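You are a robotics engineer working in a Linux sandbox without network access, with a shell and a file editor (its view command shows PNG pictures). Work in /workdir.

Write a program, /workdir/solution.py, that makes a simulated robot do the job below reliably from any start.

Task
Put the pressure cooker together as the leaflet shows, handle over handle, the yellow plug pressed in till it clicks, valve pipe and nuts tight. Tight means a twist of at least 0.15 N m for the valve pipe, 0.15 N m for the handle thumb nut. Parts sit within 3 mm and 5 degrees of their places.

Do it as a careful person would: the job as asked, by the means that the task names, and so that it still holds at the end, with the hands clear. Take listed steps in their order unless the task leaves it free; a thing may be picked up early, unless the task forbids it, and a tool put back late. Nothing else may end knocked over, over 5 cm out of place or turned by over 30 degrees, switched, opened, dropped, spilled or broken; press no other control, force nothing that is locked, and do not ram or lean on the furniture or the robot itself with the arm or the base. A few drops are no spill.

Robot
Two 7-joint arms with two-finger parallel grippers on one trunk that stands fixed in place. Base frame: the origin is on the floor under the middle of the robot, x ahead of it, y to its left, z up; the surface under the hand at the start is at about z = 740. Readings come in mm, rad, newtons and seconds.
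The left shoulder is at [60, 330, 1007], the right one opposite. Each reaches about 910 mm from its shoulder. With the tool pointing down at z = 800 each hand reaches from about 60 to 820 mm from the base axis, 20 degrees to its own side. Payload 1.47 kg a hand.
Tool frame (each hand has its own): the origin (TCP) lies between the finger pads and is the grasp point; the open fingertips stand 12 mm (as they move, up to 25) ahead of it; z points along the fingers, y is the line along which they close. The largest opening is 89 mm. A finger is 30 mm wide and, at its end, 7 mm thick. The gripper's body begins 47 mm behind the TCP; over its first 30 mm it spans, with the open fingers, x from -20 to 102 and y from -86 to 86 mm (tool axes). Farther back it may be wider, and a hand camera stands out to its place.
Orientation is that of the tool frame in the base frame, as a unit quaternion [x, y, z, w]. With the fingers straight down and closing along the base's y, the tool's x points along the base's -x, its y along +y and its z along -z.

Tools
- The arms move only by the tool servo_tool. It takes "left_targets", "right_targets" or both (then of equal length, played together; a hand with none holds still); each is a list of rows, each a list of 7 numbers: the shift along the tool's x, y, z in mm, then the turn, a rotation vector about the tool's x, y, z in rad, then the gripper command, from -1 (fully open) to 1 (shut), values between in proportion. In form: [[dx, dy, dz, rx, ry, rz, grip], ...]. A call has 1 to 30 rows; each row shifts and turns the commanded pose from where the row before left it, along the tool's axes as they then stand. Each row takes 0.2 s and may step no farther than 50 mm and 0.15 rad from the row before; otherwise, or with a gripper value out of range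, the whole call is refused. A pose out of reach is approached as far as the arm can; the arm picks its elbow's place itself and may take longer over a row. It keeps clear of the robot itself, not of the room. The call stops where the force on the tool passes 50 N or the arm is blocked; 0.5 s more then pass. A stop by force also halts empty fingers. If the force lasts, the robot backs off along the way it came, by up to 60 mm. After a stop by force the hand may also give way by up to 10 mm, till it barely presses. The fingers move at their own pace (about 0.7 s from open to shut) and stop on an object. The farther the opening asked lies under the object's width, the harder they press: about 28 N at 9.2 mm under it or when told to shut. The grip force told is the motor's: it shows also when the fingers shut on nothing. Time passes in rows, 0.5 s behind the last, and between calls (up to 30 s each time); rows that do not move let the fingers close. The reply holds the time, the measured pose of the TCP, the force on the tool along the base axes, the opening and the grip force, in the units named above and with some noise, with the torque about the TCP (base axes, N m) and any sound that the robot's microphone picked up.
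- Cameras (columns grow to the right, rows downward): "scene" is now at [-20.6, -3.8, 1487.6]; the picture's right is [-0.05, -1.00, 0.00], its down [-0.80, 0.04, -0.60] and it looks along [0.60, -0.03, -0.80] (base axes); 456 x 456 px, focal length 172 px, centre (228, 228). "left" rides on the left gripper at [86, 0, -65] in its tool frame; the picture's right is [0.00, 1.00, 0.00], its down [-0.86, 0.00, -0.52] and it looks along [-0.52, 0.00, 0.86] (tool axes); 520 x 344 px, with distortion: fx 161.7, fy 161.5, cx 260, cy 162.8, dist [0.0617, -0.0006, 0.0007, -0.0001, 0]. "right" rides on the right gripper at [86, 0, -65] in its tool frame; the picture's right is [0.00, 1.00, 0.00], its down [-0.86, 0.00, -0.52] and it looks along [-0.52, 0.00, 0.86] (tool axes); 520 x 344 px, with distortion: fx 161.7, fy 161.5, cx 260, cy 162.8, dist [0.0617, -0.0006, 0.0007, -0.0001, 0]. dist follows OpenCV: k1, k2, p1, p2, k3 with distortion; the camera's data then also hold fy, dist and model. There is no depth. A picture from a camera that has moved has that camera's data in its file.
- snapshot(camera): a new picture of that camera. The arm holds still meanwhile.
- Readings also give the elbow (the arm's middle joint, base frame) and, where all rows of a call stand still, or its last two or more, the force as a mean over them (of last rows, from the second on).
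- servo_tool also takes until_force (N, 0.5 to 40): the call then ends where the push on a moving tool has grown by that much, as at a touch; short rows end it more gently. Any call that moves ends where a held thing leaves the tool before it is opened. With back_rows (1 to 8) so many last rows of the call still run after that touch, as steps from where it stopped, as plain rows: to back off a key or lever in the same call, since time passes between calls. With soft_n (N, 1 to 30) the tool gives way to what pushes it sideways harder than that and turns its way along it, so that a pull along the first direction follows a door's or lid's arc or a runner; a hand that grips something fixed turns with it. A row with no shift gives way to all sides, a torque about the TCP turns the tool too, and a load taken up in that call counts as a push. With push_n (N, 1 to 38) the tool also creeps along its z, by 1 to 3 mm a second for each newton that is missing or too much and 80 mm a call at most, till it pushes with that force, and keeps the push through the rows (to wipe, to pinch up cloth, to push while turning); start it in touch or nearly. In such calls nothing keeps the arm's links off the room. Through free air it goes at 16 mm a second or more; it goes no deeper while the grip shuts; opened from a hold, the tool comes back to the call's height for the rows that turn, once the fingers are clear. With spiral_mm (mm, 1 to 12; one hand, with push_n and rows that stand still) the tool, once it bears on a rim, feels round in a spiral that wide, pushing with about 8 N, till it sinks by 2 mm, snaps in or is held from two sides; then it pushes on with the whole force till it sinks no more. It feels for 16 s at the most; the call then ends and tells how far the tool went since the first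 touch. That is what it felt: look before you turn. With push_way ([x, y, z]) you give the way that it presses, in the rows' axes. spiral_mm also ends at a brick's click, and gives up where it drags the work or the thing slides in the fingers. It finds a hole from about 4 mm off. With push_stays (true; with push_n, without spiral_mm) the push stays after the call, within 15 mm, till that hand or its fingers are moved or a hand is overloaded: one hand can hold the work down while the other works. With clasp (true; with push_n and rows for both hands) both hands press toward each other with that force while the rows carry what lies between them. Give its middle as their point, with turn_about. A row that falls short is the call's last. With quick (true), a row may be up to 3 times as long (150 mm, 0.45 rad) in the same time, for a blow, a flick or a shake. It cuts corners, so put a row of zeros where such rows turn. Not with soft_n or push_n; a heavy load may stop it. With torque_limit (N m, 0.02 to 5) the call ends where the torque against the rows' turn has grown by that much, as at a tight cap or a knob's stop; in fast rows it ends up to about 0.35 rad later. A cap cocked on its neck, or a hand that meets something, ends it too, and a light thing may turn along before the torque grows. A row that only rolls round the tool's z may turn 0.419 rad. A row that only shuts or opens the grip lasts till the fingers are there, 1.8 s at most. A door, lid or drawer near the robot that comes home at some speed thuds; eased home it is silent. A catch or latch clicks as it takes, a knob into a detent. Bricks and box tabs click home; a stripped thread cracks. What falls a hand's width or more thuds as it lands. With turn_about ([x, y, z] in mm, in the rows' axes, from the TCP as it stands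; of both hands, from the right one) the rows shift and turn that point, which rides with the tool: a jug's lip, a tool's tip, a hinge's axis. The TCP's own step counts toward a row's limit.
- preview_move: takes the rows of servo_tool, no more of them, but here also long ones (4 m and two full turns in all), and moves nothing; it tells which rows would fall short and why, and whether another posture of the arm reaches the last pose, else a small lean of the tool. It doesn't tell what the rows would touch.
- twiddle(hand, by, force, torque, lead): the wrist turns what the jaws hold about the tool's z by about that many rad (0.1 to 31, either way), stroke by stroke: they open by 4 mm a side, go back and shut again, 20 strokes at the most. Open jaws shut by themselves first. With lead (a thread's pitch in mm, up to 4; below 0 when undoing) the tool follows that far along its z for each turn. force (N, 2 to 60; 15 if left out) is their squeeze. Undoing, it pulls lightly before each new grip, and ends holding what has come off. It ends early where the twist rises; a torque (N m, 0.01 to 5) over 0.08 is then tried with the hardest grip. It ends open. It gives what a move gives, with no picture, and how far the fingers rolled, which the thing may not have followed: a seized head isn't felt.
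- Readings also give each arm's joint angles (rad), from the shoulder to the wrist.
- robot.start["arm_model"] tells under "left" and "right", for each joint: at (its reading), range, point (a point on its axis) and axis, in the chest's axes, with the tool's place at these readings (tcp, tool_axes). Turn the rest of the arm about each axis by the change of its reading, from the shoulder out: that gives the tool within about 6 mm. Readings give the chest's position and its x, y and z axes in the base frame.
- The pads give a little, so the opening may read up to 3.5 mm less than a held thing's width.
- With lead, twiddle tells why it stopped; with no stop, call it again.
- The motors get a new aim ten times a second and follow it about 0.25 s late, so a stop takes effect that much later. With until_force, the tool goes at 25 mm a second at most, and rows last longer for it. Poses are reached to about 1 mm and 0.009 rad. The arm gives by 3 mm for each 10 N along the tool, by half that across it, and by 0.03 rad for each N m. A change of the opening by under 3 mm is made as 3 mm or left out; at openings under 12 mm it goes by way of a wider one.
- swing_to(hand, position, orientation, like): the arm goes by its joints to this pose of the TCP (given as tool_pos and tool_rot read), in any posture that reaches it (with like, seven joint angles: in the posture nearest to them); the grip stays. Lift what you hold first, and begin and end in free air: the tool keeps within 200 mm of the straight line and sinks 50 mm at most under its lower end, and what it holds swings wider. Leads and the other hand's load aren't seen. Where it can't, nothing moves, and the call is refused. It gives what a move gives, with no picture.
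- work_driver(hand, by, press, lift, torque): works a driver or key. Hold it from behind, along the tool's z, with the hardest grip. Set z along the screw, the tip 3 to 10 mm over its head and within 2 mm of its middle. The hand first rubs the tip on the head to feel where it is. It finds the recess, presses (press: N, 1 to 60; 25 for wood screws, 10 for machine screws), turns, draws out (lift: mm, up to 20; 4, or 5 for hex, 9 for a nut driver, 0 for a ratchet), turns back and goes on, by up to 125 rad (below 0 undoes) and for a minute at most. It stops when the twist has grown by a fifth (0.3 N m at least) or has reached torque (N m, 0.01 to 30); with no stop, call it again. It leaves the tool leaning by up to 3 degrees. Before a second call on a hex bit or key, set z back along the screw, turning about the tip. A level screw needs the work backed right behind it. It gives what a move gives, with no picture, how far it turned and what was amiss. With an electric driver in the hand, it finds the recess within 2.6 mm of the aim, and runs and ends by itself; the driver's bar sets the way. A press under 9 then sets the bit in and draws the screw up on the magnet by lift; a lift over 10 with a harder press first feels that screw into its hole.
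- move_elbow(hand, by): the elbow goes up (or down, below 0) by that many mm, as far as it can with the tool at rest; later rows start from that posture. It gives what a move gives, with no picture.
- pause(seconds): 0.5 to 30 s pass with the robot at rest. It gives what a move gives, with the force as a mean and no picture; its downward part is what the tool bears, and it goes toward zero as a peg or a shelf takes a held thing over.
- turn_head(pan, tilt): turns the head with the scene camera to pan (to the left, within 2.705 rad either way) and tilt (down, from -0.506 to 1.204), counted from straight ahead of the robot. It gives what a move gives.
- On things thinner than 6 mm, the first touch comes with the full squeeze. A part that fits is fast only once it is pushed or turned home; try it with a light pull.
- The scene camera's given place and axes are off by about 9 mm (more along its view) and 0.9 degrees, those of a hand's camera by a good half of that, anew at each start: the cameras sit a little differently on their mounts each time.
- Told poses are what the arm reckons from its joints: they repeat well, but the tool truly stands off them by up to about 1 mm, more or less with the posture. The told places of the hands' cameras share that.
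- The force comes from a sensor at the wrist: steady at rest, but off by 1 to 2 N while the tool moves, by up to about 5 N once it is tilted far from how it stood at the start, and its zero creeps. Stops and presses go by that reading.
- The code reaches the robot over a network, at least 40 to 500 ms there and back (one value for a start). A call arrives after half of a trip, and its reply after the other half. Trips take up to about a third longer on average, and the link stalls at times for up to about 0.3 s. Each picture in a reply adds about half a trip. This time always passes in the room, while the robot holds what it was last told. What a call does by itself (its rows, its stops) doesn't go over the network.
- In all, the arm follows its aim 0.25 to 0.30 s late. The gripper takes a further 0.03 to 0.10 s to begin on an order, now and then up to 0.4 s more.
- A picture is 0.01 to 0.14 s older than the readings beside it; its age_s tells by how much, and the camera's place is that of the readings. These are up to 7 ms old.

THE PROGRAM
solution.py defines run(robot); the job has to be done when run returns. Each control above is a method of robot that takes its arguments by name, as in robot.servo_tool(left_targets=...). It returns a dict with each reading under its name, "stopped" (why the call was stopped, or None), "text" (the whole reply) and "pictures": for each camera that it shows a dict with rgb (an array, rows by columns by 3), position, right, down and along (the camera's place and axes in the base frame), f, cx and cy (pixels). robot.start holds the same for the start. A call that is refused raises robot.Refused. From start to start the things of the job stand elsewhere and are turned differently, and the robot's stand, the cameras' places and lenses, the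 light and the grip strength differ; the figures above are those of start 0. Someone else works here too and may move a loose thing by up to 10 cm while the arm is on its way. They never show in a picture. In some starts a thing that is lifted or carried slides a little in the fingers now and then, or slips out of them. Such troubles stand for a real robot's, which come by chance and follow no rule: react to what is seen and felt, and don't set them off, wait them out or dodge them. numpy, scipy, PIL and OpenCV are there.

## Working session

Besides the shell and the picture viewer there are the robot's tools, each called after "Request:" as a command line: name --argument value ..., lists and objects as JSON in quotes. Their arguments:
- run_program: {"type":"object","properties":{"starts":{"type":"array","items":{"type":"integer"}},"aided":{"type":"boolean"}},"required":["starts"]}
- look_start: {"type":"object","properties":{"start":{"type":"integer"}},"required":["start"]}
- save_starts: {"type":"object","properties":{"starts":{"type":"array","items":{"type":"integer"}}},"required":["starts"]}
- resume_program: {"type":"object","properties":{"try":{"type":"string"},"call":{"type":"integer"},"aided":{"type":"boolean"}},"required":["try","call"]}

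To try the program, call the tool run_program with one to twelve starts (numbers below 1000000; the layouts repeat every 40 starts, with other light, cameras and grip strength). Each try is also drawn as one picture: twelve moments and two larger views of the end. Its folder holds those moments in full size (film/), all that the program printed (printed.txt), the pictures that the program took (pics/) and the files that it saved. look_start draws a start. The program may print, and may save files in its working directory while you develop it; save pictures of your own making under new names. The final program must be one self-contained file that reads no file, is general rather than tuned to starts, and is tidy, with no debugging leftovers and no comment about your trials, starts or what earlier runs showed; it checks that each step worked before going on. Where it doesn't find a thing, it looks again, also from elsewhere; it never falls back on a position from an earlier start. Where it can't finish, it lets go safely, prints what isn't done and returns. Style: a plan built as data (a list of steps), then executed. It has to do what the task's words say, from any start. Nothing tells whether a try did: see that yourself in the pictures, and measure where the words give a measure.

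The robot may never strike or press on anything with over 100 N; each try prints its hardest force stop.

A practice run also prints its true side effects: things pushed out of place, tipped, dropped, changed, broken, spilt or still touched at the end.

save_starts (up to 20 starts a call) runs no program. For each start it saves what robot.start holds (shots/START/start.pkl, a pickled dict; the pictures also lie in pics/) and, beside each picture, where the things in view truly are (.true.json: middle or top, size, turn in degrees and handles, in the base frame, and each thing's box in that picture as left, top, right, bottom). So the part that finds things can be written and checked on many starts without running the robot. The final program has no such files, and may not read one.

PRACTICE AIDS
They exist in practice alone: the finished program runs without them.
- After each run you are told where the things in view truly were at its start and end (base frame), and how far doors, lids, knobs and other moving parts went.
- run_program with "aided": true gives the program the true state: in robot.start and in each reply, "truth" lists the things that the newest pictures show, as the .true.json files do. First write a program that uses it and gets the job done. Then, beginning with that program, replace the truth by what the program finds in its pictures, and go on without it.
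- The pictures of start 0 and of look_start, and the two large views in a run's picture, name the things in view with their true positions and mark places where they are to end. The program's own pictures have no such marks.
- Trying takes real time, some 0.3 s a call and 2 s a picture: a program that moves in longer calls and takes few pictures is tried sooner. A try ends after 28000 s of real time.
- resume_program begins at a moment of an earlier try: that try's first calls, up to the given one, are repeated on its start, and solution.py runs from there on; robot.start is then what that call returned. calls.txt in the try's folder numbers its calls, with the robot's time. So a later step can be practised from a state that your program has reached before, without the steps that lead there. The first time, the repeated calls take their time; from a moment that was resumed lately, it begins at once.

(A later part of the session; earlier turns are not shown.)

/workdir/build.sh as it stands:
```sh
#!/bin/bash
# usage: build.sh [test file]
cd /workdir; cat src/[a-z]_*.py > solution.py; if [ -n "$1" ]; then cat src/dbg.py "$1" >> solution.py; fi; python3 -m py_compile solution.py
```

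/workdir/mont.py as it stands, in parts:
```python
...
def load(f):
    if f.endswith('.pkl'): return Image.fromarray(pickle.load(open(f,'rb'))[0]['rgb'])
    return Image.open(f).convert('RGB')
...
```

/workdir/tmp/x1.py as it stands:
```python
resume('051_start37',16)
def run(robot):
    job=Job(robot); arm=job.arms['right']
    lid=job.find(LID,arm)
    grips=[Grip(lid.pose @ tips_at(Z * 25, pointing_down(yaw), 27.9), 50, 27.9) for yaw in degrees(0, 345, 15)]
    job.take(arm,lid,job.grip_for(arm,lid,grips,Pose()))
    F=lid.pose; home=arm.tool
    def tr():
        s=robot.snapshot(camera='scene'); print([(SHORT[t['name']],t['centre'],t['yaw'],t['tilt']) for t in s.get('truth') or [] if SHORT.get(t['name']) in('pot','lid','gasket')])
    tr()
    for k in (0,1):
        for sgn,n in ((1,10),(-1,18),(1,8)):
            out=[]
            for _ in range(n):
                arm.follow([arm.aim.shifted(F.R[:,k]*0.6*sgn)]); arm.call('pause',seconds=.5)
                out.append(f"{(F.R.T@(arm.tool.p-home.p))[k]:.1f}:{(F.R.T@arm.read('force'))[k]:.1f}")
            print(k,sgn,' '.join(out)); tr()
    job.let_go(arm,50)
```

```bash
cd /workdir && cat src/n_bench.py src/m_arm.py
```

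```text
# ---------------------------------------------------------------- the bench: what is where, and how to get there

PARKING = {"left": vec(400, 450, 1020), "right": vec(400, -450, 1020)}
STATIONS = (("left", vec(620, 330, 1120)), ("right", vec(620, -320, 1120)), ("right", vec(640, 0, 1150)))
STATION_SHIFTS = (vec(0, 0, 0), vec(-90, 70, -20), vec(70, -70, -20))
GAUGE_VIEWS = ((110, (-40, 0, 0)), (250, (-40, 0, 0)), (180, (-120, 70, 10)), (180, (-120, -70, 10)), (180, (-100, 0, 90)))
MOST_ROLL = 2.35


def best(options, merit, lack):
    """The option of the highest merit, which must not be below zero."""
    merits = [merit(option) for option in options]
    if not merits or max(merits) < 0:
        raise Trouble(lack)
    return options[int(np.argmax(merits))]


def apart(p, q):
    return float(norm((p - q)[:2]))


def from_path(p, a, b):
    """The level distance of p from the straight way between a and b."""
    way = (b - a)[:2]
    return apart(p, a + (b - a) * np.clip((p - a)[:2] @ way / (way @ way + 1e-9), 0, 1))


class Bench:
    """The two arms, and the things on the table as last seen."""

    def __init__(self, robot):
        readings = dict(robot.start)
        self.arms = {side: Arm(robot, readings, side) for side in SHOULDERS}
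        self.things = []
        self.fitted = []
        self.barred = []
        self.load = None
        self.view = None

    def all_of(self, *kinds):
        return [thing for thing in self.things if thing.kind in kinds]

    def one(self, kind):
        return next(iter(self.all_of(kind)), None)

    def put(self, kind, pose):
        """Note the pose of a thing of which there is only one."""
        if self.one(kind) is None:
            self.things.append(Thing(kind, pose))
        self.one(kind).pose = pose

    def covers(self, but=None):
        return [(thing.solids, thing.pose) for thing in self.all_of(POT, LID) if thing is not but]

    def on_floor(self, p):
        """The point under p on the table, a tray or the washer's stand."""
        on_tray = any((np.abs(tray.pose.inverse() @ p)[:2] < (163, 113)).all() for tray in self.all_of(*TRAYS))
        on_stand = any(apart(rests.pose @ WASHER_STAND, p) < 11 for rests in self.all_of(RESTS))
        return vec(p[0], p[1], TABLE + TRAY_FLOOR * on_tray + STAND * on_stand)

    # Room for the hand

    def is_barred(self, pose):
        """Whether a grip at about this pose has failed before."""
        return any(norm(pose.p - other.p) < 15 and norm(rotvec(other.R.T @ pose.R)) < 0.6 for other in self.barred)

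    def fitness(self, arm, pose, opening, but=None):
        """Up to 10: how well the arm reaches pose and the hand has room there. Below zero it does not."""
        merit = min(10, arm.slack(pose) / 3, 20 * (MOST_ROLL - abs(arm.roll(pose))))
        if self.is_barred(pose):
            merit = min(merit, 0.1)
        hand = hand_solids(opening) + CAMERA_AND_WRIST
        for thing in self.things:
            if merit > 0 and thing is not but and apart(thing.middle, pose.p) < 330:
                merit = min(merit, separation(hand, pose, thing.solids, thing.pose, 12.0) - 1.5)
        return merit

    def nearest_arm(self, p):
        return self.arms["left" if p[1] > 170 else "right"]

    def other_arm(self, arm):
        return self.arms["left" if arm.side == "right" else "right"]

    def bulk(self, arm, pose):
        """How far the hand at pose, with what it holds, reaches below the TCP and sideways."""
        pts = np.array([vec(0, 0, -28 if pose.R[2, 2] < -0.85 else -50), vec(105, 0, 0)])
        if self.load and self.load.arm is arm:
            pts = np.r_[pts, (pose @ self.load.held) @ wireframe(self.load.thing.solids) - pose.p]
        return -pts[:, 2].min(), norm(pts[:, :2], axis=1).max()

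    def travel(self, arm, goal, alone=True):
        """Bring the hand to goal over all that lies between; if it is to be alone there, the other hand makes way."""
        if alone and apart(self.other_arm(arm).aim.p, goal.p) < 480:
            self.park(self.other_arm(arm))
        start, level = arm.aim, TABLE + 60
        if apart(start.p, goal.p) < 25 and norm(rotvec(start.R.T @ goal.R)) < 0.15:
            return arm.move(goal)
        hang, radius = np.maximum(self.bulk(arm, start), self.bulk(arm, goal))
        pot = self.one(POT)
        if pot is None or any(from_path(pot.pose @ (X * x), start.p, goal.p) < reach + radius
                              for x, reach in ((0, 110), (150, 30), (220, 30))):
            level = 10 + max([TABLE + 130] + [(pose @ wireframe(solids))[:, 2].max() for solids, pose in self.covers()])
        up, over = (arm.within_reach(pose.shifted(Z * max(level + hang - pose.p[2], 0))) for pose in (start, goal))
        arm.approach(*((up, over) if arm.is_plain() else (up,)))
        if not (arm.is_at(over) or arm.swing(over)):
            arm.approach(over)
            if not (arm.is_at(over) or arm.swing(over)):
                raise Trouble(f"the {arm.side} arm finds no way")
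        if norm(over.p - goal.p) > 0 or not arm.is_at(goal):
            arm.move(goal)

    def park(self, arm):
        if norm(arm.aim.p - PARKING[arm.side]) > 10:
            arm.approach(arm.aim.shifted(Z * max(990 - arm.aim.p[2], 0)), Pose(PARKING[arm.side], pointing_down(np.pi)))

    # Looking

    def look_over(self, arm, p, height, yaw=np.pi):
        """A view down on p, as near to this height and yaw as the hand finds room."""
        def pose_of(option):
            more, turned, lean = option
            return camera_at(p + Z * (height + more) - toward(yaw + turned) * (20 - height * np.tan(lean)),
                             yaw + turned, lean)

        options = sorted(product((0, 30, 60, 120), degrees(-180, 150, 30), (0, rad(25))),
                         key=lambda option: option[0] + 20 * abs(option[1]) + 150 * option[2])
        for pose in map(pose_of, options):
            if self.fitness(arm, pose, arm.opening) > 5:
                self.travel(arm, pose)
                self.view = arm.look()
                return self.view
        raise Trouble("there is no room to look from")

    def note_small_parts(self, view, within):
        """Put what the view shows of the small parts in place of what was known there."""
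        found = small_parts(view, self.on_floor, self.covers(), within)
        for thing in self.all_of(*SMALL):
            in_sight = apart(thing.middle, view.camera.p) < within - 10 and view.shows(
                circle(thing.middle, 24)[0], self.covers()).all()
            if in_sight or any(apart(thing.middle, other.middle) < 16 for other in found):
                self.things.remove(thing)
        found = [thing for thing in found if all(apart(thing.middle, pot.pose.p) > 95 for pot in self.all_of(POT))]
        self.things += found
        return found

    def survey(self, shift=STATION_SHIFTS[0]):
        """Look over the whole table, and note all that is not yet part of the cooker."""
        views = []
        for side, eye in STATIONS:
            self.travel(self.arms[side], camera_at(eye + shift, np.pi, rad(20)))
            views.append(self.arms[side].look())
        left, right, middle = views

        def note(kind, findings, least):
            pose, merit = max(findings, key=lambda finding: finding[1])
            if merit > least:
                self.put(kind, pose)

        if LID in self.fitted:
            pose, score = spot_round(middle, LID, TABLE + LID_SEAT)
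            if score > 0.2 and apart(pose.p, self.one(LID).pose.p) > 20:
                self.put(LID, pose)
                self.one(POT).pose.p = pose.p - Z * LID_SEAT
        else:
            note(POT, [spot_round(middle, POT, TABLE)], 0.2)
            note(LID, [spot_round(left, LID, TABLE + TRAY_FLOOR, self.covers(self.one(LID)))], 0.2)
        if GASKET not in self.fitted:
            note(GASKET, [spot_gasket(view, TABLE + z) for view in (right, middle) for z in (TRAY_FLOOR + STAND, FLANGE)], 0.4)
        for tray, view, kind in zip(TRAYS, (right, left), (GASKET, LID)):
            if self.one(tray):
                self.put(tray, spot_tray(view, tray, self.one(tray).pose.p, 12, self.covers()))
            elif self.one(kind):
                self.put(tray, spot_tray(view, tray, self.one(kind).pose.p - X * 45, 100, self.covers()))
        if self.one(TRAYS[0]):
            self.put(RESTS, self.one(TRAYS[0]).pose)
        if HANDLE not in self.fitted:
            note(HANDLE, [spot_handle(view, self.on_floor, self.covers()) for view in views], 0.1)
        for view in (left, middle, right):
            self.note_small_parts(view, 330)

    def track(self, view, thing, all_round=False):
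        """Correct the thing's pose from a close view; with all_round, that of a pot or lid which may have been moved.

        Returns how far it stands or is turned from where it was thought to be; endlessly far if it does not show.
        """
        covers, pivot = self.covers(thing) * (LID not in self.fitted), X * 158 * (thing.kind is HANDLE)
        if thing.kind is GASKET:
            pose, misfit = fit_ring([view], thing.pose, False)
            shows = misfit < 0.6
        elif all_round:
            pose = thing.pose
            for span, step in ((108, 3), (4, 1)):
                pose = search(view, on_axis(thing.solids), [pose], span, step, covers, 250)[0]
            pose, score = spot_turn(view, thing, pose, covers, 0.06)
            pose, share = fit([view], thing.solids, pose, LEVEL_TURNED, covers=covers)
            shows = share > 0.42 and score > 0.1
        else:
            turned = [thing.pose @ upright(pivot, yaw) @ Pose(-pivot) for yaw in degrees(-8, 8, 2)]
            pose = search(view, thing.solids, turned, 7.5, 1.25, covers, 250)[0]
            pose, share = fit([view], thing.solids, pose, LEVEL_TURNED, covers=covers, pivot=pivot)
            shows = share > 0.35
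        if not shows:
            return np.inf
        moved = max(apart(pose @ pivot, thing.pose @ pivot), 50 * abs(wrap(pose.yaw - thing.pose.yaw)) * all_round)
        thing.pose = pose
        if thing.kind is LID and LID in self.fitted:
            self.one(POT).pose = Pose(pose.p - Z * LID_SEAT, self.one(POT).pose.R)
        return moved

    def look_across(self, arm, thing, p, height):
        """A view down on p with the thing's length across the picture, where it is widest."""
        yaws = thing.pose.yaw + vec(1, -1) * np.pi / 2
        return self.look_over(arm, p, height, min(yaws, key=lambda yaw: abs(arm.roll(Pose(p, pointing_down(yaw))))))

    def look_round(self, arm, p):
        """Views down on p from three sides."""
        return [self.look_over(arm, p - 55 * toward(yaw), 180, yaw) for yaw in arm.bearing(p) + np.pi + vec(2, -2, 0)]

    def inspect_small(self, arm, thing):
        """Look at a small part from above and from the side."""
        p, thing.inspected = thing.middle, True
        views = [self.look_over(arm, p, 135)]
        thing = min(self.note_small_parts(views[0], 150), key=lambda other: apart(other.middle, p), default=None)
        if thing is None or apart(thing.middle, p) > 20:
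            return None
        poses = [arm.aim @ Pose((0, side, -height)) for height in (0, 35) for side in (-105, 105)]
        poses = [pose for pose in poses if self.fitness(arm, pose, arm.opening) > 5 and not any(
            hidden(*cover, circle(thing.middle, 20)[0], (pose @ CAMERAS[arm.side]).p).any() for cover in self.covers())]
        if poses:
            self.travel(arm, poses[0])
            views.append(arm.look())
        seen = identify(views, self.on_floor(thing.middle), thing.kind.tint)
        thing.kind, thing.pose, thing.inspected = seen.kind, seen.pose, True
        return thing

    def inspect(self, arm, thing):
        """Look closely at the thing. Returns it as it is seen now, or None."""
        if thing.kind in SMALL:
            return self.inspect_small(arm, thing)
        if thing.kind is GASKET:
            pose, misfit = fit_ring(self.look_round(arm, thing.middle), thing.pose, True)
            thing.pose = pose if misfit < 0.6 else thing.pose
            return thing if misfit < 0.6 else None
        if thing.kind is HANDLE:
            view = self.look_across(arm, thing, thing.middle, 190)
            thing.pose = spot_handle(view, self.on_floor, self.covers())[0] or thing.pose
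        else:
            view = self.look_across(arm, thing, thing.pose @ vec(55, 0, LIP if thing.kind is POT else 15), 200)
        return thing if self.track(view, thing, thing.kind in (POT, LID)) < 25 else None

    def find(self, kind, arm=None):
        """A thing of this kind, freshly seen from near. Where it is not found, the table is looked over anew."""
        for shift in (*STATION_SHIFTS, None):
            for _ in range(5 if kind in SMALL else 2):
                alike = [thing for thing in self.all_of(*SMALL) if thing.kind.tint is kind.tint and not thing.inspected]
                thing = self.one(kind) or next(iter(alike), None)
                thing = thing and self.inspect(arm or self.nearest_arm(thing.middle), thing)
                if thing and thing.kind is kind:
                    return thing
            if shift is not None:
                self.survey(shift)
        raise Trouble(f"the {kind.name} was not found")

    def gauge(self, arm, ring):
        """Find how the hand's camera truly sits, from five views of the gasket at ring. Returns its place."""
        views = []
        for yaw, offset in GAUGE_VIEWS:
            poses = [Pose(ring + Z * height + offset, pointing_down(rad(yaw))) for height in range(85, 200, 20)]
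            self.travel(arm, next((pose for pose in poses if self.fitness(arm, pose, arm.opening) > 8), poses[-1]))
            views.append(arm.look())
        mount, ring, misfit = solve_mount(views, ring)
        if misfit > 0.4:
            raise Trouble("the views of the gasket do not agree")
        arm.mount = mount
        return ring

# ---------------------------------------------------------------- arms

DOWN = np.diag([-1.0, 1.0, -1.0])
STIFFNESS = 1.5
SHOULDERS = {"left": vec(60, 330, 1007), "right": vec(60, -330, 1007)}


class Trouble(Exception):
    """A step did not go as it should."""


def pointing_down(yaw, lean=0.0):
    """Tool axes with the camera looking toward yaw, and the fingers down but swung by lean to the camera's side."""
    return turn(Z * yaw) @ DOWN @ turn(Y * lean)


def camera_at(eye, yaw, lean=0.0):
    """The tool pose that puts the camera at eye."""
    axes = pointing_down(yaw, lean)
    return Pose(eye - axes @ CAMERAS["right"].p, axes)


class Arm:
    """One arm: its readings, the pose last commanded, and moves in base coordinates."""

    def __init__(self, robot, readings, side):
        self.robot, self.readings, self.side = robot, readings, side
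        self.shoulder, self.sense = SHOULDERS[side], 1 if side == "right" else -1
        self.aim, self.grip = self.tool, -1.0
        self.mount, self.clicks = np.zeros(6), 0

    def read(self, name):
        return np.array(self.readings[f"{self.side}_{name}"], float)

    @property
    def tool(self):
        return Pose(self.read("tool_pos"), Rotation.from_quat(self.read("tool_rot")).as_matrix())

    @property
    def opening(self):
        return float(self.read("gripper_width"))

    def call(self, name, **options):
        try:
            reply = getattr(self.robot, name)(**options)
        except self.robot.Refused as refusal:
            raise Trouble(f"the robot refused: {refusal}")
        self.readings.update(reply)
        self.clicks += "snap" in str(reply.get("heard"))
        return reply

    def bearing(self, p):
        return heading(p - self.shoulder)

    def roll(self, pose):
        """The last joint's angle at this pose, from the middle of its range, with the elbow up."""
        return wrap(self.bearing(pose.p) - heading(pose.R[:, 1]) - np.pi / 2)

    def slack(self, pose):
        """How far the arm is from being stretched out at this pose."""
        axis = pose.R[:, 2]
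        wrist = pose.p - 247 * axis - self.shoulder
        return 648 - norm(wrist - 76 * unit(wrist - axis * (wrist @ axis)))

    def within_reach(self, pose):
        """The pose, drawn in toward the shoulder if the arm would be stretched out there."""
        inward = -toward(self.bearing(pose.p))
        poses = [pose.shifted(inward * by) for by in range(0, 200, 5)]
        return next((near for near in poses if self.slack(near) > 5), pose)

    def is_at(self, pose):
        off = pose.inverse() @ self.tool
        return norm(off.p) < 5 and norm(rotvec(off.R)) < 0.06

    def is_plain(self):
        """Whether the elbow is up and the wrist is bent the usual way."""
        joints = self.read("joint angles")
        return max(abs(self.sense * joints[0] - self.bearing(self.tool.p)), abs(joints[4])) < 1.5 and joints[5] > 0

    def way_between(self, start, goal, step):
        """Poses along the straight way to goal, rolling the way that the last joint allows."""
        normal = np.cross(start.R[:, 2], goal.R[:, 2])
        swing = unit(normal) * np.arctan2(norm(normal), start.R[:, 2] @ goal.R[:, 2])
        twist = heading((start.R.T @ turn(-swing) @ goal.R)[:, 0])
        plain = start.R[2, 2] < -0.85 and self.is_plain()
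        joint = self.sense * self.read("joint angles")[6] if plain else self.roll(start)
        wanted = self.roll(goal) - joint - wrap(self.bearing(goal.p) - self.bearing(start.p))
        twist = wanted + wrap(twist - wanted)
        count = int(np.ceil(max(norm(goal.p - start.p) / step, np.hypot(norm(swing), twist) / 0.14, 1)))
        return [Pose(start.p + s * (goal.p - start.p), turn(s * swing) @ start.R @ turn(Z * s * twist))
                for s in np.arange(1, count + 1) / count]

    def follow(self, poses, **options):
        """Go through the poses, one row each. Returns the last reply."""
        for first in range(0, len(poses), 30):
            rows = []
            for pose in poses[first:first + 30]:
                change, self.aim = self.aim.inverse() @ pose, pose
                rows.append([float(v) for v in (*change.p, *rotvec(change.R), self.grip)])
            reply = self.call("servo_tool", **{f"{self.side}_targets": rows}, **options)
            if reply["stopped"] or not (options or self.is_at(self.aim)):
                self.aim = self.tool
                break
            off = self.aim.inverse() @ self.tool
            self.aim = self.tool if options else self.aim.nudged(0.25 * np.r_[off.p, rotvec(off.R)])
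        return reply

    def approach(self, *goals, step=45.0):
        """Go through free air by way of the goals, as far as the arm reaches."""
        poses = [self.aim]
        for goal in goals:
            poses += self.way_between(poses[-1], goal, step)
        stopped = self.follow(poses[1:])["stopped"]
        if stopped:
            raise Trouble(f"the {self.side} arm did not get through: {stopped}")

    def move(self, *goals, step=45.0):
        self.approach(*goals, step=step)
        if not self.is_at(goals[-1]):
            raise Trouble(f"the {self.side} arm fell short")

    def swing(self, goal):
        """Go to goal by the joints, into the plain posture with the elbow up. Tells whether there was a way."""
        like = [self.sense * self.bearing(goal.p), 0, 0, 1.9, 0, 1.3, self.sense * self.roll(goal)]
        self.approach(self.aim.shifted(Z * 60))
        try:
            self.call("swing_to", hand=self.side, position=self.within_reach(goal.shifted(Z * 60)).p.tolist(),
                      orientation=Rotation.from_matrix(goal.R).as_quat().tolist(), like=[float(angle) for angle in like])
        except Trouble:
            return False
        self.aim = self.tool
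        self.approach(goal)
        return True

    def set_opening(self, opening):
        self.grip = float(np.clip(1 - 2 * opening / FULL_OPENING, -1, 1))
        return self.follow([self.aim])

    def settle(self, goal, within=0.4):
        """Go to goal, and correct a few times for what the arm stays off it sideways."""
        self.move(goal)
        for _ in range(4):
            off = (goal.p - self.tool.p) * (1, 1, 0)
            if norm(off) < within:
                break
            self.follow([self.aim.shifted(0.8 * off)])

    def touch(self, way, force, step=1.5):
        """Go along way till the push has grown by force. Tells whether it has."""
        reply = self.follow(self.way_between(self.aim, self.aim.shifted(way), step), until_force=force)
        return bool(reply["stopped"])

    def spin(self, angle, step, **options):
        """Roll about the tool's z, by step in each row."""
        angles = np.linspace(0, angle, int(np.ceil(abs(angle) / step)) + 1)[1:]
        return self.follow([self.aim @ upright(np.zeros(3), angle) for angle in angles], **options)

    def creep(self, angle):
        """Roll by one small step. Returns the torque on the tool about the vertical."""
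        self.spin(angle, angle)
        return self.read("wrist_torque")[2]

    def ease(self):
        """Take off the push that a pressing call has left."""
        for _ in range(4):
            push = self.read("force")[2]
            if push < 1.5:
                break
            self.follow([self.aim.shifted(Z * push / STIFFNESS)])
        self.aim = self.tool

    def twist(self):
        """The torque on the tool about the vertical, as a mean of a few readings."""
        torques = []
        for _ in range(3):
            self.call("pause", seconds=0.5)
            torques.append(self.read("wrist_torque")[2])
        return float(np.mean(torques))

    def look(self):
        """A view from the hand, once it has come to rest."""
        self.call("pause", seconds=0.5)
        picture = self.robot.snapshot(camera=self.side)["pictures"][self.side]
        return View(picture, self.mount, self.side, self.opening)
```

```bash
cd /workdir && ls runs | tail -20; ls runs/056_start38 | head -40; python3 - <<'E'
import pickle
for i in range(10,19):
    try:
        s=pickle.load(open(f'/workdir/runs/056_start38/state_{i}.pkl','rb')); print(i,s['t'])
    except Exception as e: print(i,e)
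E
sed -n 455,475p runs/056_start38/calls.txt | cut -c1-200; cat lg.sh
```

```text
051_start34
051_start37
051_start38
051_start39
051_start5
053_start5
054_start32
055_start37
056_start11
056_start12
056_start13
056_start2
056_start20
056_start22
056_start31
056_start32
056_start33
056_start36
056_start38
056_start5
calls.txt
film
film.png
log.txt
pics
printed.txt
solution.py
state_0.pkl
state_1.pkl
state_10.pkl
state_11.pkl
state_12.pkl
state_13.pkl
state_13.pkl.again
state_14.pkl
state_14.pkl.again
state_18.pkl
state_2.pkl
state_3.pkl
state_4.pkl
state_5.pkl
state_6.pkl
state_7.pkl
state_8.pkl
state_9.pkl
v001.pkl
v002.pkl
v003.pkl
v004.pkl
v005.pkl
v006.pkl
v007.pkl
v008.pkl
v009.pkl
v010.pkl
v011.pkl
v012.pkl
v013.pkl
v014.pkl
v015.pkl
10 769.0
11 794.8
12 808.5
13 887.6
14 1175.9
15 [Errno 2] No such file or directory: '/workdir/runs/056_start38/state_15.pkl'
16 [Errno 2] No such file or directory: '/workdir/runs/056_start38/state_16.pkl'
17 [Errno 2] No such file or directory: '/workdir/runs/056_start38/state_17.pkl'
18 2360.3
455 929.2 s servo_tool
456 930.8 s servo_tool
457 932.8 s servo_tool
458 935.8 s servo_tool
459 937.3 s pause
460 937.9 s snapshot
461 945.2 s servo_tool
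462 946.7 s pause
463 947.2 s snapshot
464 951.7 s servo_tool
465 953.3 s pause
466 954.0 s snapshot
467 961.7 s servo_tool
468 963.1 s servo_tool
469 964.8 s pause
470 965.2 s snapshot
471 968.9 s servo_tool
472 972.5 s servo_tool
473 975.1 s servo_tool
474 976.6 s pause
475 977.1 s snapshot
#!/bin/bash
# lg.sh run start from to [grep -v pattern]
sed -n "/$3/,/$4/p" /workdir/runs/$(printf %03d $1)_start$2/log.txt | grep -v "${5:-^$}" | sed -e 's/stopped in row \([0-9]*\) ([a-z]* hand): the \([a-z]*\).*\(HEARD.*\)/S\1 \2 \3/; s/stopped in row \([0-9]*\) ([a-z]* hand): the \([a-z]*\).*/S\1 \2/; s/  */ /g; s/, /,/g; s/{}//; s/until_force/uf/; s/torque_limit/tl/;'"s/'//g" | cut -c1-${W:-170}
```

```bash
cd /workdir && W=170 ./lg.sh 056 38 "put the lid handle" "inner thumb" | head -90
```

```text
sed: can't read /workdir/runs/046_start38/log.txt: No such file or directory
```

```bash
cd /workdir && W=150 ./lg.sh 56 38 "put the lid handle" "inner thumb" "fit \|small \|spot_turn" | head -60
```

```text
 887.6 ===== put the lid handle on
 887.6 > bears seat handle
 887.6 < bears False
 887.6 > sight left seat handle
 896.3 . left  [450.7 105.4 967.3] F [-0.8 0. -0.4] Tz -0.01 w 60.0 
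 899.9 look #69 left [450.5,103.2,964.1] y30.5 t180 w 60.0 | 
 899.9 < sight [566.7,40.4,870.3] y120.4 t0
 899.9 > find handle
 908.6 look #70 left [491.6,363.7,877.2] y-8.5 t180 w 60.0 | 
 908.6 < find handle [580.9,510.9,744.0] y-98.2 t0
 908.6 > take left handle [580.9,510.9,744.0] y-98.2 t0 ([563.4,390.2,770.6] y81.8 t180,46,27.50)
 912.1 . left  [491.5 363.7 877.2] F [-1.3 0.3 -0.6] Tz -0.03 w 46.1 
 918.5 look #71 left [563.4,389.9,802.4] y81.6 t180 w 46.1 | handle[558,354,753]y-98t0
 921.6 . left {uf: 5} [563.1 390.4 773.1] F [-0.7 0.2 -0.5] Tz -0.01 w 45.6 
 924.3 . left {uf: 4} [564.2 390.2 770.9] F [-0.8 0.1 -0.4] Tz -0.01 w 45.6 
 925.7 . left  [564.2 390.3 771.2] F [-1. 0. -0.1] Tz -0.02 w 28.1 
 925.7 < take [121.8,0.0,27.2] y-179.8 t180
 929.2 . left  [563.1 389.7 939.1] F [-1.4 0.5 -0.7] Tz -0.01 w 0.0 S4 held
 929.2 !!!!! put the lid handle on Trouble(the left arm did not get through: S4 held
 929.2 > recover
 929.2 > back_off
 930.8 . left  [563.5 389.8 939.2] F [-1. 0. -0.5] Tz -0.02 w 12.0 
 932.8 > mend_lid
 932.8 > lid_is_askew
 937.3 look #72 left [566.3,28.2,982.5] y84.8 t180 w 12.0 | lid[555,60,877]y121t0 washer[566,40,890]y-91t0 weight[566,41,919]y-90t0 plug[592,-3,884]y-
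 946.7 look #73 left [576.3,47.8,983.0] y-144.3 t180 w 12.0 | lid[555,60,877]y121t0 washer[566,40,890]y-91t0 weight[566,41,919]y-90t0 plug[592,-3,884]
 953.3 look #74 left [555.7,45.6,982.7] y-29.7 t180 w 12.0 | lid[555,60,877]y121t0 washer[566,40,890]y-91t0 weight[566,41,919]y-90t0 plug[592,-3,884]y
 953.3 < lid_is_askew False
 953.3 ===== put the lid handle on
 953.3 > bears seat handle
 953.3 < bears False
 953.3 > sight left seat handle
 964.8 look #75 left [450.4,104.3,965.3] y30.6 t180 w 12.0 | 
 964.8 < sight [566.4,40.4,870.3] y120.4 t0
 964.8 > find handle
 972.5 . right  [ 445.4 -126.5 967.6] F [ 0.4 -0.7 0.2] Tz 0.02 w 40.3 
 976.6 look #76 right [444.7,-125.4,817.7] y0.1 t180 w 40.3 | nut[512,-124,748]y37t0
 983.9 look #77 right [444.8,-230.0,817.4] y0.1 t180 w 40.3 | 
 983.9 identify nut [512.0,-123.4,740.0] y0.0 t0 [ 512. -123.4 748. ]
 990.8 look #78 right [512.2,-268.6,821.6] y-0.3 t180 w 40.3 | nut[580,-267,752]y-67t0
 999.0 look #79 right [513.0,-164.6,820.8] y-0.3 t180 w 40.3 | nut[562,-113,748]y37t0
 999.0 identify nut [580.0,-267.2,744.0] y0.0 t0 [ 580. -267.2 752. ]
 999.0 > survey [0. 0. 0.]
1003.5 . left  [ 561.3 329.9 1028.6] F [-1.3 0.6 -0.9] Tz -0.04 w 12.0 
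1005.1 look #80 left [561.3,329.8,1028.6] y0.0 t160 w 12.0 | 
1008.5 . right  [ 561. -321.4 1028.1] F [-0.1 -1.4 -0.5] Tz 0.08 w 40.3 
1010.1 look #81 right [561.2,-321.4,1028.0] y0.1 t160 w 40.3 | 
1013.4 . left  [ 399.7 451. 1019.3] F [-1. 0. -0.5] Tz -0.01 w 12.0 
1016.3 . right  [ 580.2 -0.1 1057.5] F [-0.5 -0.9 -0.3] Tz 0.06 w 40.3 
1017.9 look #82 right [580.4,-0.8,1058.1] y0.1 t160 w 40.3 | 
1029.5 . left  [479.1 375.8 876.5] F [-1.1 0.4 -0.4] Tz -0.01 w 12.0 
1031.1 look #83 left [478.9,376.2,876.6] y-2.2 t180 w 12.0 | 
1031.1 < find handle [552.1,533.4,744.0] y-92.0 t0
1031.1 > take left handle [552.1,533.4,744.0] y-92.0 t0 ([546.1,365.5,778.4] y88.0 t180,46,27.50)
1034.5 . left  [478.9 376.2 876.6] F [-0.9 0.1 -0.5] Tz -0.01 w 46.1 
1042.0 look #84 left [546.6,364.7,809.8] y88.1 t180 w 46.1 | handle[546,373,753]y-92t180
1045.1 . left {uf: 5} [546.9 365.2 780.6] F [-0.6 0.1 -0.6] Tz 0.0 w 46.1 
1047.8 . left {uf: 4} [546.1 364.9 778.5] F [-0.8 0.1 -0.5] Tz -0.01 w 46.1 
1049.6 . left  [546.2 364.9 778.8] F [-0.8 0.3 -0.3] Tz -0.01 w 28.1 
1049.6 < take [168.7,0.0,34.3] y-179.9 t180
```

```bash
cd /workdir && echo "resume('056_start38',13)" > tmp/x1.py && ./build.sh tmp/x1.py && echo ok
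```

```text
ok
```

Request:
resume_program --try "056_start38" --call 466 --aided true

```text
start 38: the program ran to its end; ended at 1883 s after 437 calls; force stops 0; side effects: none; picture: runs/057_start38/film.png
truly, at the start (base frame, mm): small pressure cooker pot middle [653.0, 44.0, 805.0], turned 167.0 degrees; lid gasket middle [715.0, -285.0, 756.0], turned -90.0 degrees; small pressure cooker lid middle [708.0, 333.0, 767.0], turned 172.0 degrees; valve washer middle [740.0, -250.0, 753.0], turned -90.0 degrees; valve weight middle [675.0, -285.0, 757.0], turned -90.0 degrees; lid handle middle [558.0, 354.0, 753.0], turned -98.0 degrees; safety plug middle [544.0, -300.0, 752.0], turned 81.0 degrees; valve pipe middle [735.0, -320.0, 759.0], turned -90.0 degrees; handle thumb nut middle [512.0, -124.0, 748.0], turned 37.0 degrees; handle thumb nut middle [580.0, -267.0, 752.0], turned -67.0 degrees
truly, at the end (base frame, mm): small pressure cooker pot middle [530.0, 102.0, 805.0], turned 118.0 degrees; small pressure cooker lid middle [551.0, 62.0, 876.0], turned 117.0 degrees; valve weight middle [561.0, 42.0, 919.0], turned -93.0 degrees; lid handle middle [487.0, 182.0, 879.0], turned 118.0 degrees; handle thumb nut middle [518.0, 124.0, 890.0], turned -122.0 degrees; brown tray middle [682.0, 336.0, 746.0], turned -98.0 degrees; beige tray middle [665.0, -285.0, 746.0], turned -90.0 degrees
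put the lid handle on: the handle is no longer where it was seen
The pressure cooker is put together.
```

```bash
cd /workdir && W=170 ./lg.sh 57 38 "put the lid handle" "inner thumb" "fit \|small \|spot_turn" | head -120
```

```text
 954.0 ===== put the lid handle on
 954.0 > bears seat handle
 954.0 < bears False
 954.0 > find handle
 957.5 . left  [491.2 363.7 967.9] F [-0.6 0.6 -0.5] Tz -0.02 w 12.0 
 960.7 look #1 left [491.9,363.3,876.9] y-8.6 t180 w 12.0 | 
 960.7 < find handle [551.7,534.1,744.0] y-92.2 t0
 960.7 > is_upturned handle [551.7,534.1,744.0] y-92.2 t0
 960.7 > feel_top left [546.4,396.2,744.0] y-92.2 t0 handle
 964.0 . left  [491.9 363.3 876.9] F [-0.8 0.6 -0.6] Tz -0.02 w 0.0 
 972.4 . left {uf: 4} [546.8 396.1 780.9] F [-1. 0.4 0.1] Tz 0.0 w 0.0 S14 force
 972.4 < feel_top -4.60
 973.6 > feel_top left [545.4,370.2,744.0] y-92.2 t0 handle
 982.7 . left {uf: 4} [545.8 370.7 783.2] F [-0.5 0.2 0.2] Tz -0.02 w 0.0 S14 force
 982.7 < feel_top -2.30
 983.9 < is_upturned True
 983.9 > take left handle [551.7,534.1,761.0] y-92.2 t180 ([544.6,349.2,778.4] y87.8 t180,46,27)
 986.3 . left  [545.2 370.2 801.1] F [-0.8 0.5 -0.7] Tz -0.03 w 46.3 
 992.7 look #2 left [544.1,348.7,810.6] y87.6 t180 w 46.3 | handle[557,323,753]y-92t180
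 992.7 ! take Trouble(the handle is no longer where it was seen)
 992.7 !!!!! put the lid handle on Trouble(the handle is no longer where it was seen)
 992.7 > recover
 992.7 > back_off
 995.5 > mend_lid
 995.5 > lid_is_askew
1000.1 look #3 left [567.7,29.1,983.6] y85.1 t180 w 46.3 | lid[555,60,877]y121t0 washer[566,40,890]y-91t0 weight[566,41,919]y-90t0 plug[592,-3,884]y-149t0 pipe[567,40,907
1009.5 look #4 left [577.1,48.7,983.2] y-144.3 t180 w 46.3 | lid[555,60,877]y121t0 washer[566,40,890]y-91t0 weight[566,41,919]y-90t0 plug[592,-3,884]y-149t0 pipe[567,40,9
1016.1 look #5 left [557.1,45.6,983.6] y-29.9 t180 w 46.3 | lid[555,60,877]y121t0 washer[566,40,890]y-91t0 weight[566,41,919]y-90t0 plug[592,-3,884]y-149t0 pipe[567,40,90
1016.1 < lid_is_askew False
1016.1 ===== put the lid handle on
1016.1 > bears seat handle
1016.1 < bears False
1016.1 > find handle
1026.7 look #6 left [478.7,377.6,876.8] y-2.3 t180 w 46.3 | 
1026.7 < find handle [562.1,481.4,744.0] y-91.7 t0
1026.7 > is_upturned handle [562.1,481.4,744.0] y-91.7 t0
1026.7 > feel_top left [558.0,343.4,744.0] y-91.7 t0 handle
1029.9 . left  [478.7 377.5 876.8] F [-0.9 0.3 -0.6] Tz -0.01 w 0.0 
1038.1 . left {uf: 4} [558.6 343.5 786.3] F [-1.2 0.6 1.3] Tz -0.03 w 0.0 S12 force
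1038.1 < feel_top 0.80
1039.4 > feel_top left [557.2,317.4,744.0] y-91.7 t0 handle
1048.1 . left {uf: 4} [556.9 317.1 786.4] F [-0.8 0.6 0. ] Tz -0.01 w 0.0 S11 force
1048.1 < feel_top 0.90
1049.3 < is_upturned True
1049.3 > take left handle [562.1,481.4,761.0] y-91.7 t180 ([556.5,296.4,778.4] y88.3 t180,46,27)
1051.8 . left  [556.5 317.6 804. ] F [-0.9 0.3 -0.5] Tz -0.02 w 46.3 
1059.5 look #7 left [556.7,296.3,810.4] y88.4 t180 w 46.3 | handle[557,322,753]y-92t180
1062.6 . left {uf: 5} [556.6 296.9 782.3] F [-0.7 0.2 -0.3] Tz -0.02 w 46.3 
1065.5 . left {uf: 4} [556.7 295.8 778.5] F [-0.8 0.3 -0.6] Tz -0.02 w 46.3 
1067.1 . left  [556.5 295.9 778.6] F [-0.9 0. -0.4] Tz -0.02 w 28.1 
1067.1 < take [185.5,0.0,17.6] y179.6 t0
1068.8 > hand_over [122.0,0.0,26.6] y-180.0 t180
1077.7 look #8 left [470.5,0.1,1129.6] y-31.0 t90 w 28.1 | handle[471,-25,1156]y168t90
1080.3 . right  [ 400.2 -449.7 1020.4] F [ 0.3 -0.4 -0.1] Tz 0.02 w 60.5 
1089.6 . right {uf: 6} [ 469.9 -44. 1193.6] F [ 1. -1.9 0.4] Tz 0.16 w 60.5 
1091.5 . right  [ 469.9 -44.1 1193.6] F [ 1.6 -2.6 0.6] Tz 0.37 w 28.1 
1093.1 . left  [ 470.1 0.2 1129.3] F [-1.5 -0.7 -1.3] Tz 0.22 w 60.5 
1099.7 > lay_down [822.4,-310.3,744.0] y-180.0 t0
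1101.0 . right  [ 469.6 -44.1 1193.3] F [ 0.6 -1.6 0.8] Tz 0.11 w 28.1 
1101.0 > swing [700.4,-310.3,1052.3] y0.0 t180
1106.5 . right swung [ 670.7 -311.6 1112.9] F [ 0. -0.1 -0.9] Tz 0.02 w 28.1 
1108.0 < swing True
1113.8 . right {uf: 3} [ 700.5 -311. 772.7] F [-0.1 -0.3 0.2] Tz 0.01 w 28.1 S12 force
1115.3 . right  [ 700.5 -311. 773. ] F [ 0.3 -0.4 -0.1] Tz 0.02 w 46.3 
1116.8 > sight right seat handle
1123.8 look #9 right [449.9,104.6,963.4] y30.9 t180 w 46.3 | 
1123.8 < sight [566.8,40.4,870.3] y120.5 t0
1123.8 > find handle
1132.0 look #10 right [664.8,-377.1,876.2] y90.2 t180 w 46.3 | 
1132.0 < find handle [818.7,-311.1,744.0] y179.9 t0
1132.0 > take right handle [818.7,-311.1,744.0] y179.9 t0 ([696.7,-310.9,770.6] y-0.1 t180,46,27.50)
1141.6 look #11 right [696.5,-310.5,802.2] y0.0 t180 w 46.3 | handle[660,-311,753]y-180t0
1144.7 . right {uf: 5} [ 696.6 -311.4 773.5] F [ 0.5 -0.3 0.6] Tz 0.02 w 46.3 
1147.4 . right {uf: 4} [ 696.6 -310.5 770.2] F [ 0.1 -0.2 -0.2] Tz 0.01 w 46.3 
1149.0 . right  [ 696.6 -310.6 770.4] F [-0.1 -0.2 -0.2] Tz 0.02 w 28.1 
1149.0 < take [122.1,-0.0,26.4] y-179.9 t180
1157.8 look #12 right [504.8,145.6,940.0] y-59.5 t179 w 28.1 | lid[555,60,877]y121t0 handle[486,177,923]y121t0
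1157.8 > insert [566.8,40.4,870.3] y120.5 t0 seat handle
1171.5 . right {uf: 4} [504.4 145.7 896.6] F [0.5 0.1 0.3] Tz 0.04 w 28.1 S23 force
1171.5 < insert -0.10
1173.0 . right  [504.4 145.6 896.6] F [ 0.1 -0.1 -0.1] Tz 0.02 w 46.3 
1174.6 > bears seat handle
1174.6 > find lid right
1179.8 look #13 right [481.6,52.9,1002.5] y30.5 t180 w 46.3 | weight[566,41,919]y-90t0
1179.8 < find lid [566.7,40.6,853.3] y120.6 t0
1179.8 coverage 0.93
1179.8 < bears True
1179.8 ===== screw the inner thumb nut tight
```

View /workdir/runs/057_start38/film.png

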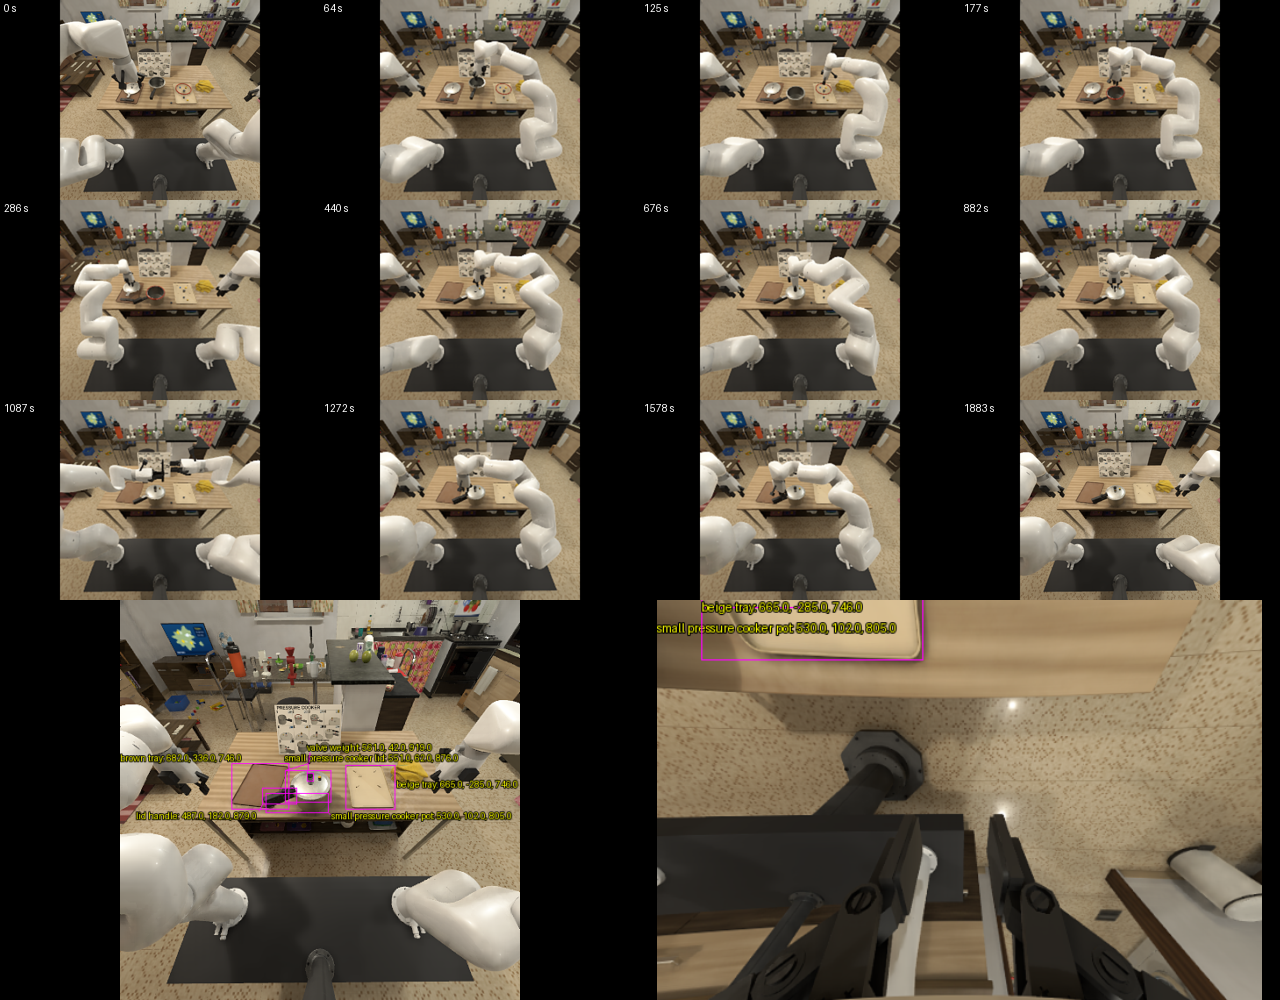

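```bash
cd /workdir && cat tmp/ed.py && cat src/a_head.py && sed -n 150,233p src/b_solids.py
```

```text
def sub(path,a,b,cnt=1):
    path='/workdir/src/'+path; s=open(path).read(); assert a in s,(path,a); open(path,'w').write(s.replace(a,b,cnt))
def between(path,a,b,new):
    path='/workdir/src/'+path; s=open(path).read(); i=s.index(a); j=s.index(b,i) if b else len(s); open(path,'w').write(s[:i]+new+s[j:])
B,C,D,E,A,N,H,P,ZP='b_solids.py c_view.py d_ring.py e_find.py m_arm.py n_bench.py o_hands.py p_steps.py z_plan.py'.split()
"""Assemble the pressure cooker as its leaflet shows.

Lengths are in mm, forces in N, angles in rad unless a name says otherwise.
"""
from collections import namedtuple
from dataclasses import dataclass, field
from functools import lru_cache
from itertools import product

import cv2
import numpy as np
from scipy.optimize import least_squares
from scipy.spatial.transform import Rotation

# ---------------------------------------------------------------- geometry

X, Y, Z = np.eye(3)
rad = np.radians
norm = np.linalg.norm


def vec(*values):
    return np.array(values, float)


def unit(v):
    return v / np.maximum(norm(v, axis=-1, keepdims=True), 1e-9)


def turn(rotvec):
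    return Rotation.from_rotvec(rotvec).as_matrix()


def rotvec(matrix):
    return Rotation.from_matrix(matrix).as_rotvec()


def wrap(angle):
    return (angle + np.pi) % (2 * np.pi) - np.pi


def heading(v):
    return float(np.arctan2(v[1], v[0]))


def toward(angle):
    return vec(np.cos(angle), np.sin(angle), 0)


class Pose:
    """A rigid placement: origin p and axes R."""

    def __init__(self, p=(0, 0, 0), R=np.eye(3)):
        self.p, self.R = np.array(p, float), np.array(R, float)

    def __matmul__(self, other):
        if isinstance(other, Pose):
            return Pose(self.p + self.R @ other.p, self.R @ other.R)
        return self.p + np.asarray(other, float) @ self.R.T

    def inverse(self):
        return Pose(-self.R.T @ self.p, self.R.T)

    def shifted(self, by):
        return Pose(self.p + by, self.R)

    def nudged(self, by):
        """The pose moved by a shift and a rotation vector in its own axes."""
        return self @ Pose(by[:3], turn(by[3:]))

    @property
    def yaw(self):
        return heading(self.R[:, 0])

    @property
    def tilt(self):
        return float(np.arccos(np.clip(self.R[2, 2], -1, 1)))


def upright(p, yaw=0.0):
    return Pose(p, turn(Z * yaw))


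def degrees(first, last, step):
    return rad(np.arange(first, last + step / 2, step))

def blue(rgb, table):
    return rgb[..., 2] - rgb[..., 0] > 0.14 * (rgb[..., 2] + rgb[..., 0]) + 8


def black(rgb, table):
    red, _, blue_share = np.moveaxis(rgb / table, -1, 0)
    greyer_than_shade = blue_share > red * np.interp(red, (0.3, 0.42, 0.6), (0.8, 1.06, 1.2))
    return (red < 0.68) & (blue_share < 1.05) & greyer_than_shade & ~blue(rgb, table)


def grey(rgb, table):
    """Black plastic or bare steel."""
    red, _, blue_share = np.moveaxis(rgb / table, -1, 0)
    near_blue = cv2.dilate(blue(rgb, table).astype(np.uint8), np.ones((7, 7))) > 0
    return black(rgb, table) | (blue_share > 1.27 * red) & ~near_blue


@dataclass(frozen=True, eq=False)
class Kind:
    """A kind of thing. The solids in the slice telling have this tint.

    Small round parts are held with the fingertips at the height hold.
    """
    name: str
    solids: tuple
    tint: object = None
    hold: float = 0.0
    telling: slice = field(default_factory=lambda: slice(None))

    @property
    def body(self):
        """The thickest of its solids."""
        return max(self.solids, key=lambda solid: solid.outer)

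    @property
    def width(self):
        return 2 * self.body.outer

    @property
    def height(self):
        return max(solid.high for solid in self.solids)


def tray_rims(half):
    return (Box(-150, 150, -half, 3 - half, TRAY_FLOOR, TRAY_RIM), Box(-150, 150, half - 3, half, TRAY_FLOOR, TRAY_RIM),
            Box(-165, -162, -100, 100, TRAY_FLOOR, TRAY_RIM), Box(162, 165, -100, 100, TRAY_FLOOR, TRAY_RIM))


TRAYS = Kind("tray of the gasket", tray_rims(115)), Kind("tray of the lid", tray_rims(120))
RESTS = Kind("rests", (Box(66, 84, 26, 44, 0, TRAY_FLOOR + STAND),
                       *(Box(x - 10, x + 10, y - 10, y + 10, 0, 20) for x in (-13, 113) for y in (-63, 63))))
POT = Kind("pot", (Tube(80, 83.3, 0, LIP), Tube(83.3, 94.3, FLANGE - 3, FLANGE),
                   Box(83, 150, -12, 12, 98, 111), Box(150, 234, -13.7, 13.7, 98, 129.5)), black, telling=slice(3, 4))
GASKET = Kind("gasket", (Tube(85.7, 93.4, 0, 8),))
LID = Kind("lid", (Tube(0, 99.2, 0, 13.5), Tube(0, 96.5, 13.5, 16.5), Tube(0, 14, 22, BOSS_TOP),
                   Tube(0, 3.9, BOSS_TOP, STEM_TOP - 1), Tube(5.6, 8.6, 20, SOCKET_TOP, SOCKET_X),
                   Box(80.3, 145.9, -13, 13, 14.5, BRACKET_TOP),
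                   *(Tube(0, 2.8, BRACKET_TOP, STUD_TOP - 0.5, x) for x in STUDS_X)))
HANDLE = Kind("handle", (Box(82.3, 150, -13.8, 13.8, 0, TAB_TOP), Box(150, 234, -13, 13, 0, 17),
                         *(Tube(3.55, 3.6, TAB_TOP - 0.01, TAB_TOP, x) for x in STUDS_X)), black, telling=slice(1))
PLUG = Kind("plug", (Tube(0, 4.7, 0, 8), Tube(0, 7.9, 8, 19.5)), yellow, 10.0)
WASHER = Kind("washer", (Tube(4.3, 10.9, 0, 3),), blue)
PIPE = Kind("valve pipe", (Tube(0, 10.9, 0, 13.7), Tube(0, 3.3, 13.7, 29.3)), yellow, 4.0)
WEIGHT = Kind("weight", (Tube(0, 13.9, 0, 16), Tube(0, 13.8, 16, 24.5)), black, 10.0, slice(1, None))
NUT = Kind("nut", (Tube(0, 6.8, 0, 5), Tube(3, 10.5, 5, 16)), black, 8.0)
SMALL = (PLUG, WASHER, PIPE, WEIGHT, NUT)


@dataclass(eq=False)
class Thing:
    """A thing at a pose, with the solids of what has been mounted on it."""
    kind: Kind
    pose: Pose
    mounted: tuple = ()
    inspected: bool = False

    @property
    def solids(self):
        return self.kind.solids + self.mounted

    @property
    def middle(self):
        pts = wireframe(self.kind.solids)
        return self.pose @ ((pts.min(0) + pts.max(0)) / 2)
```

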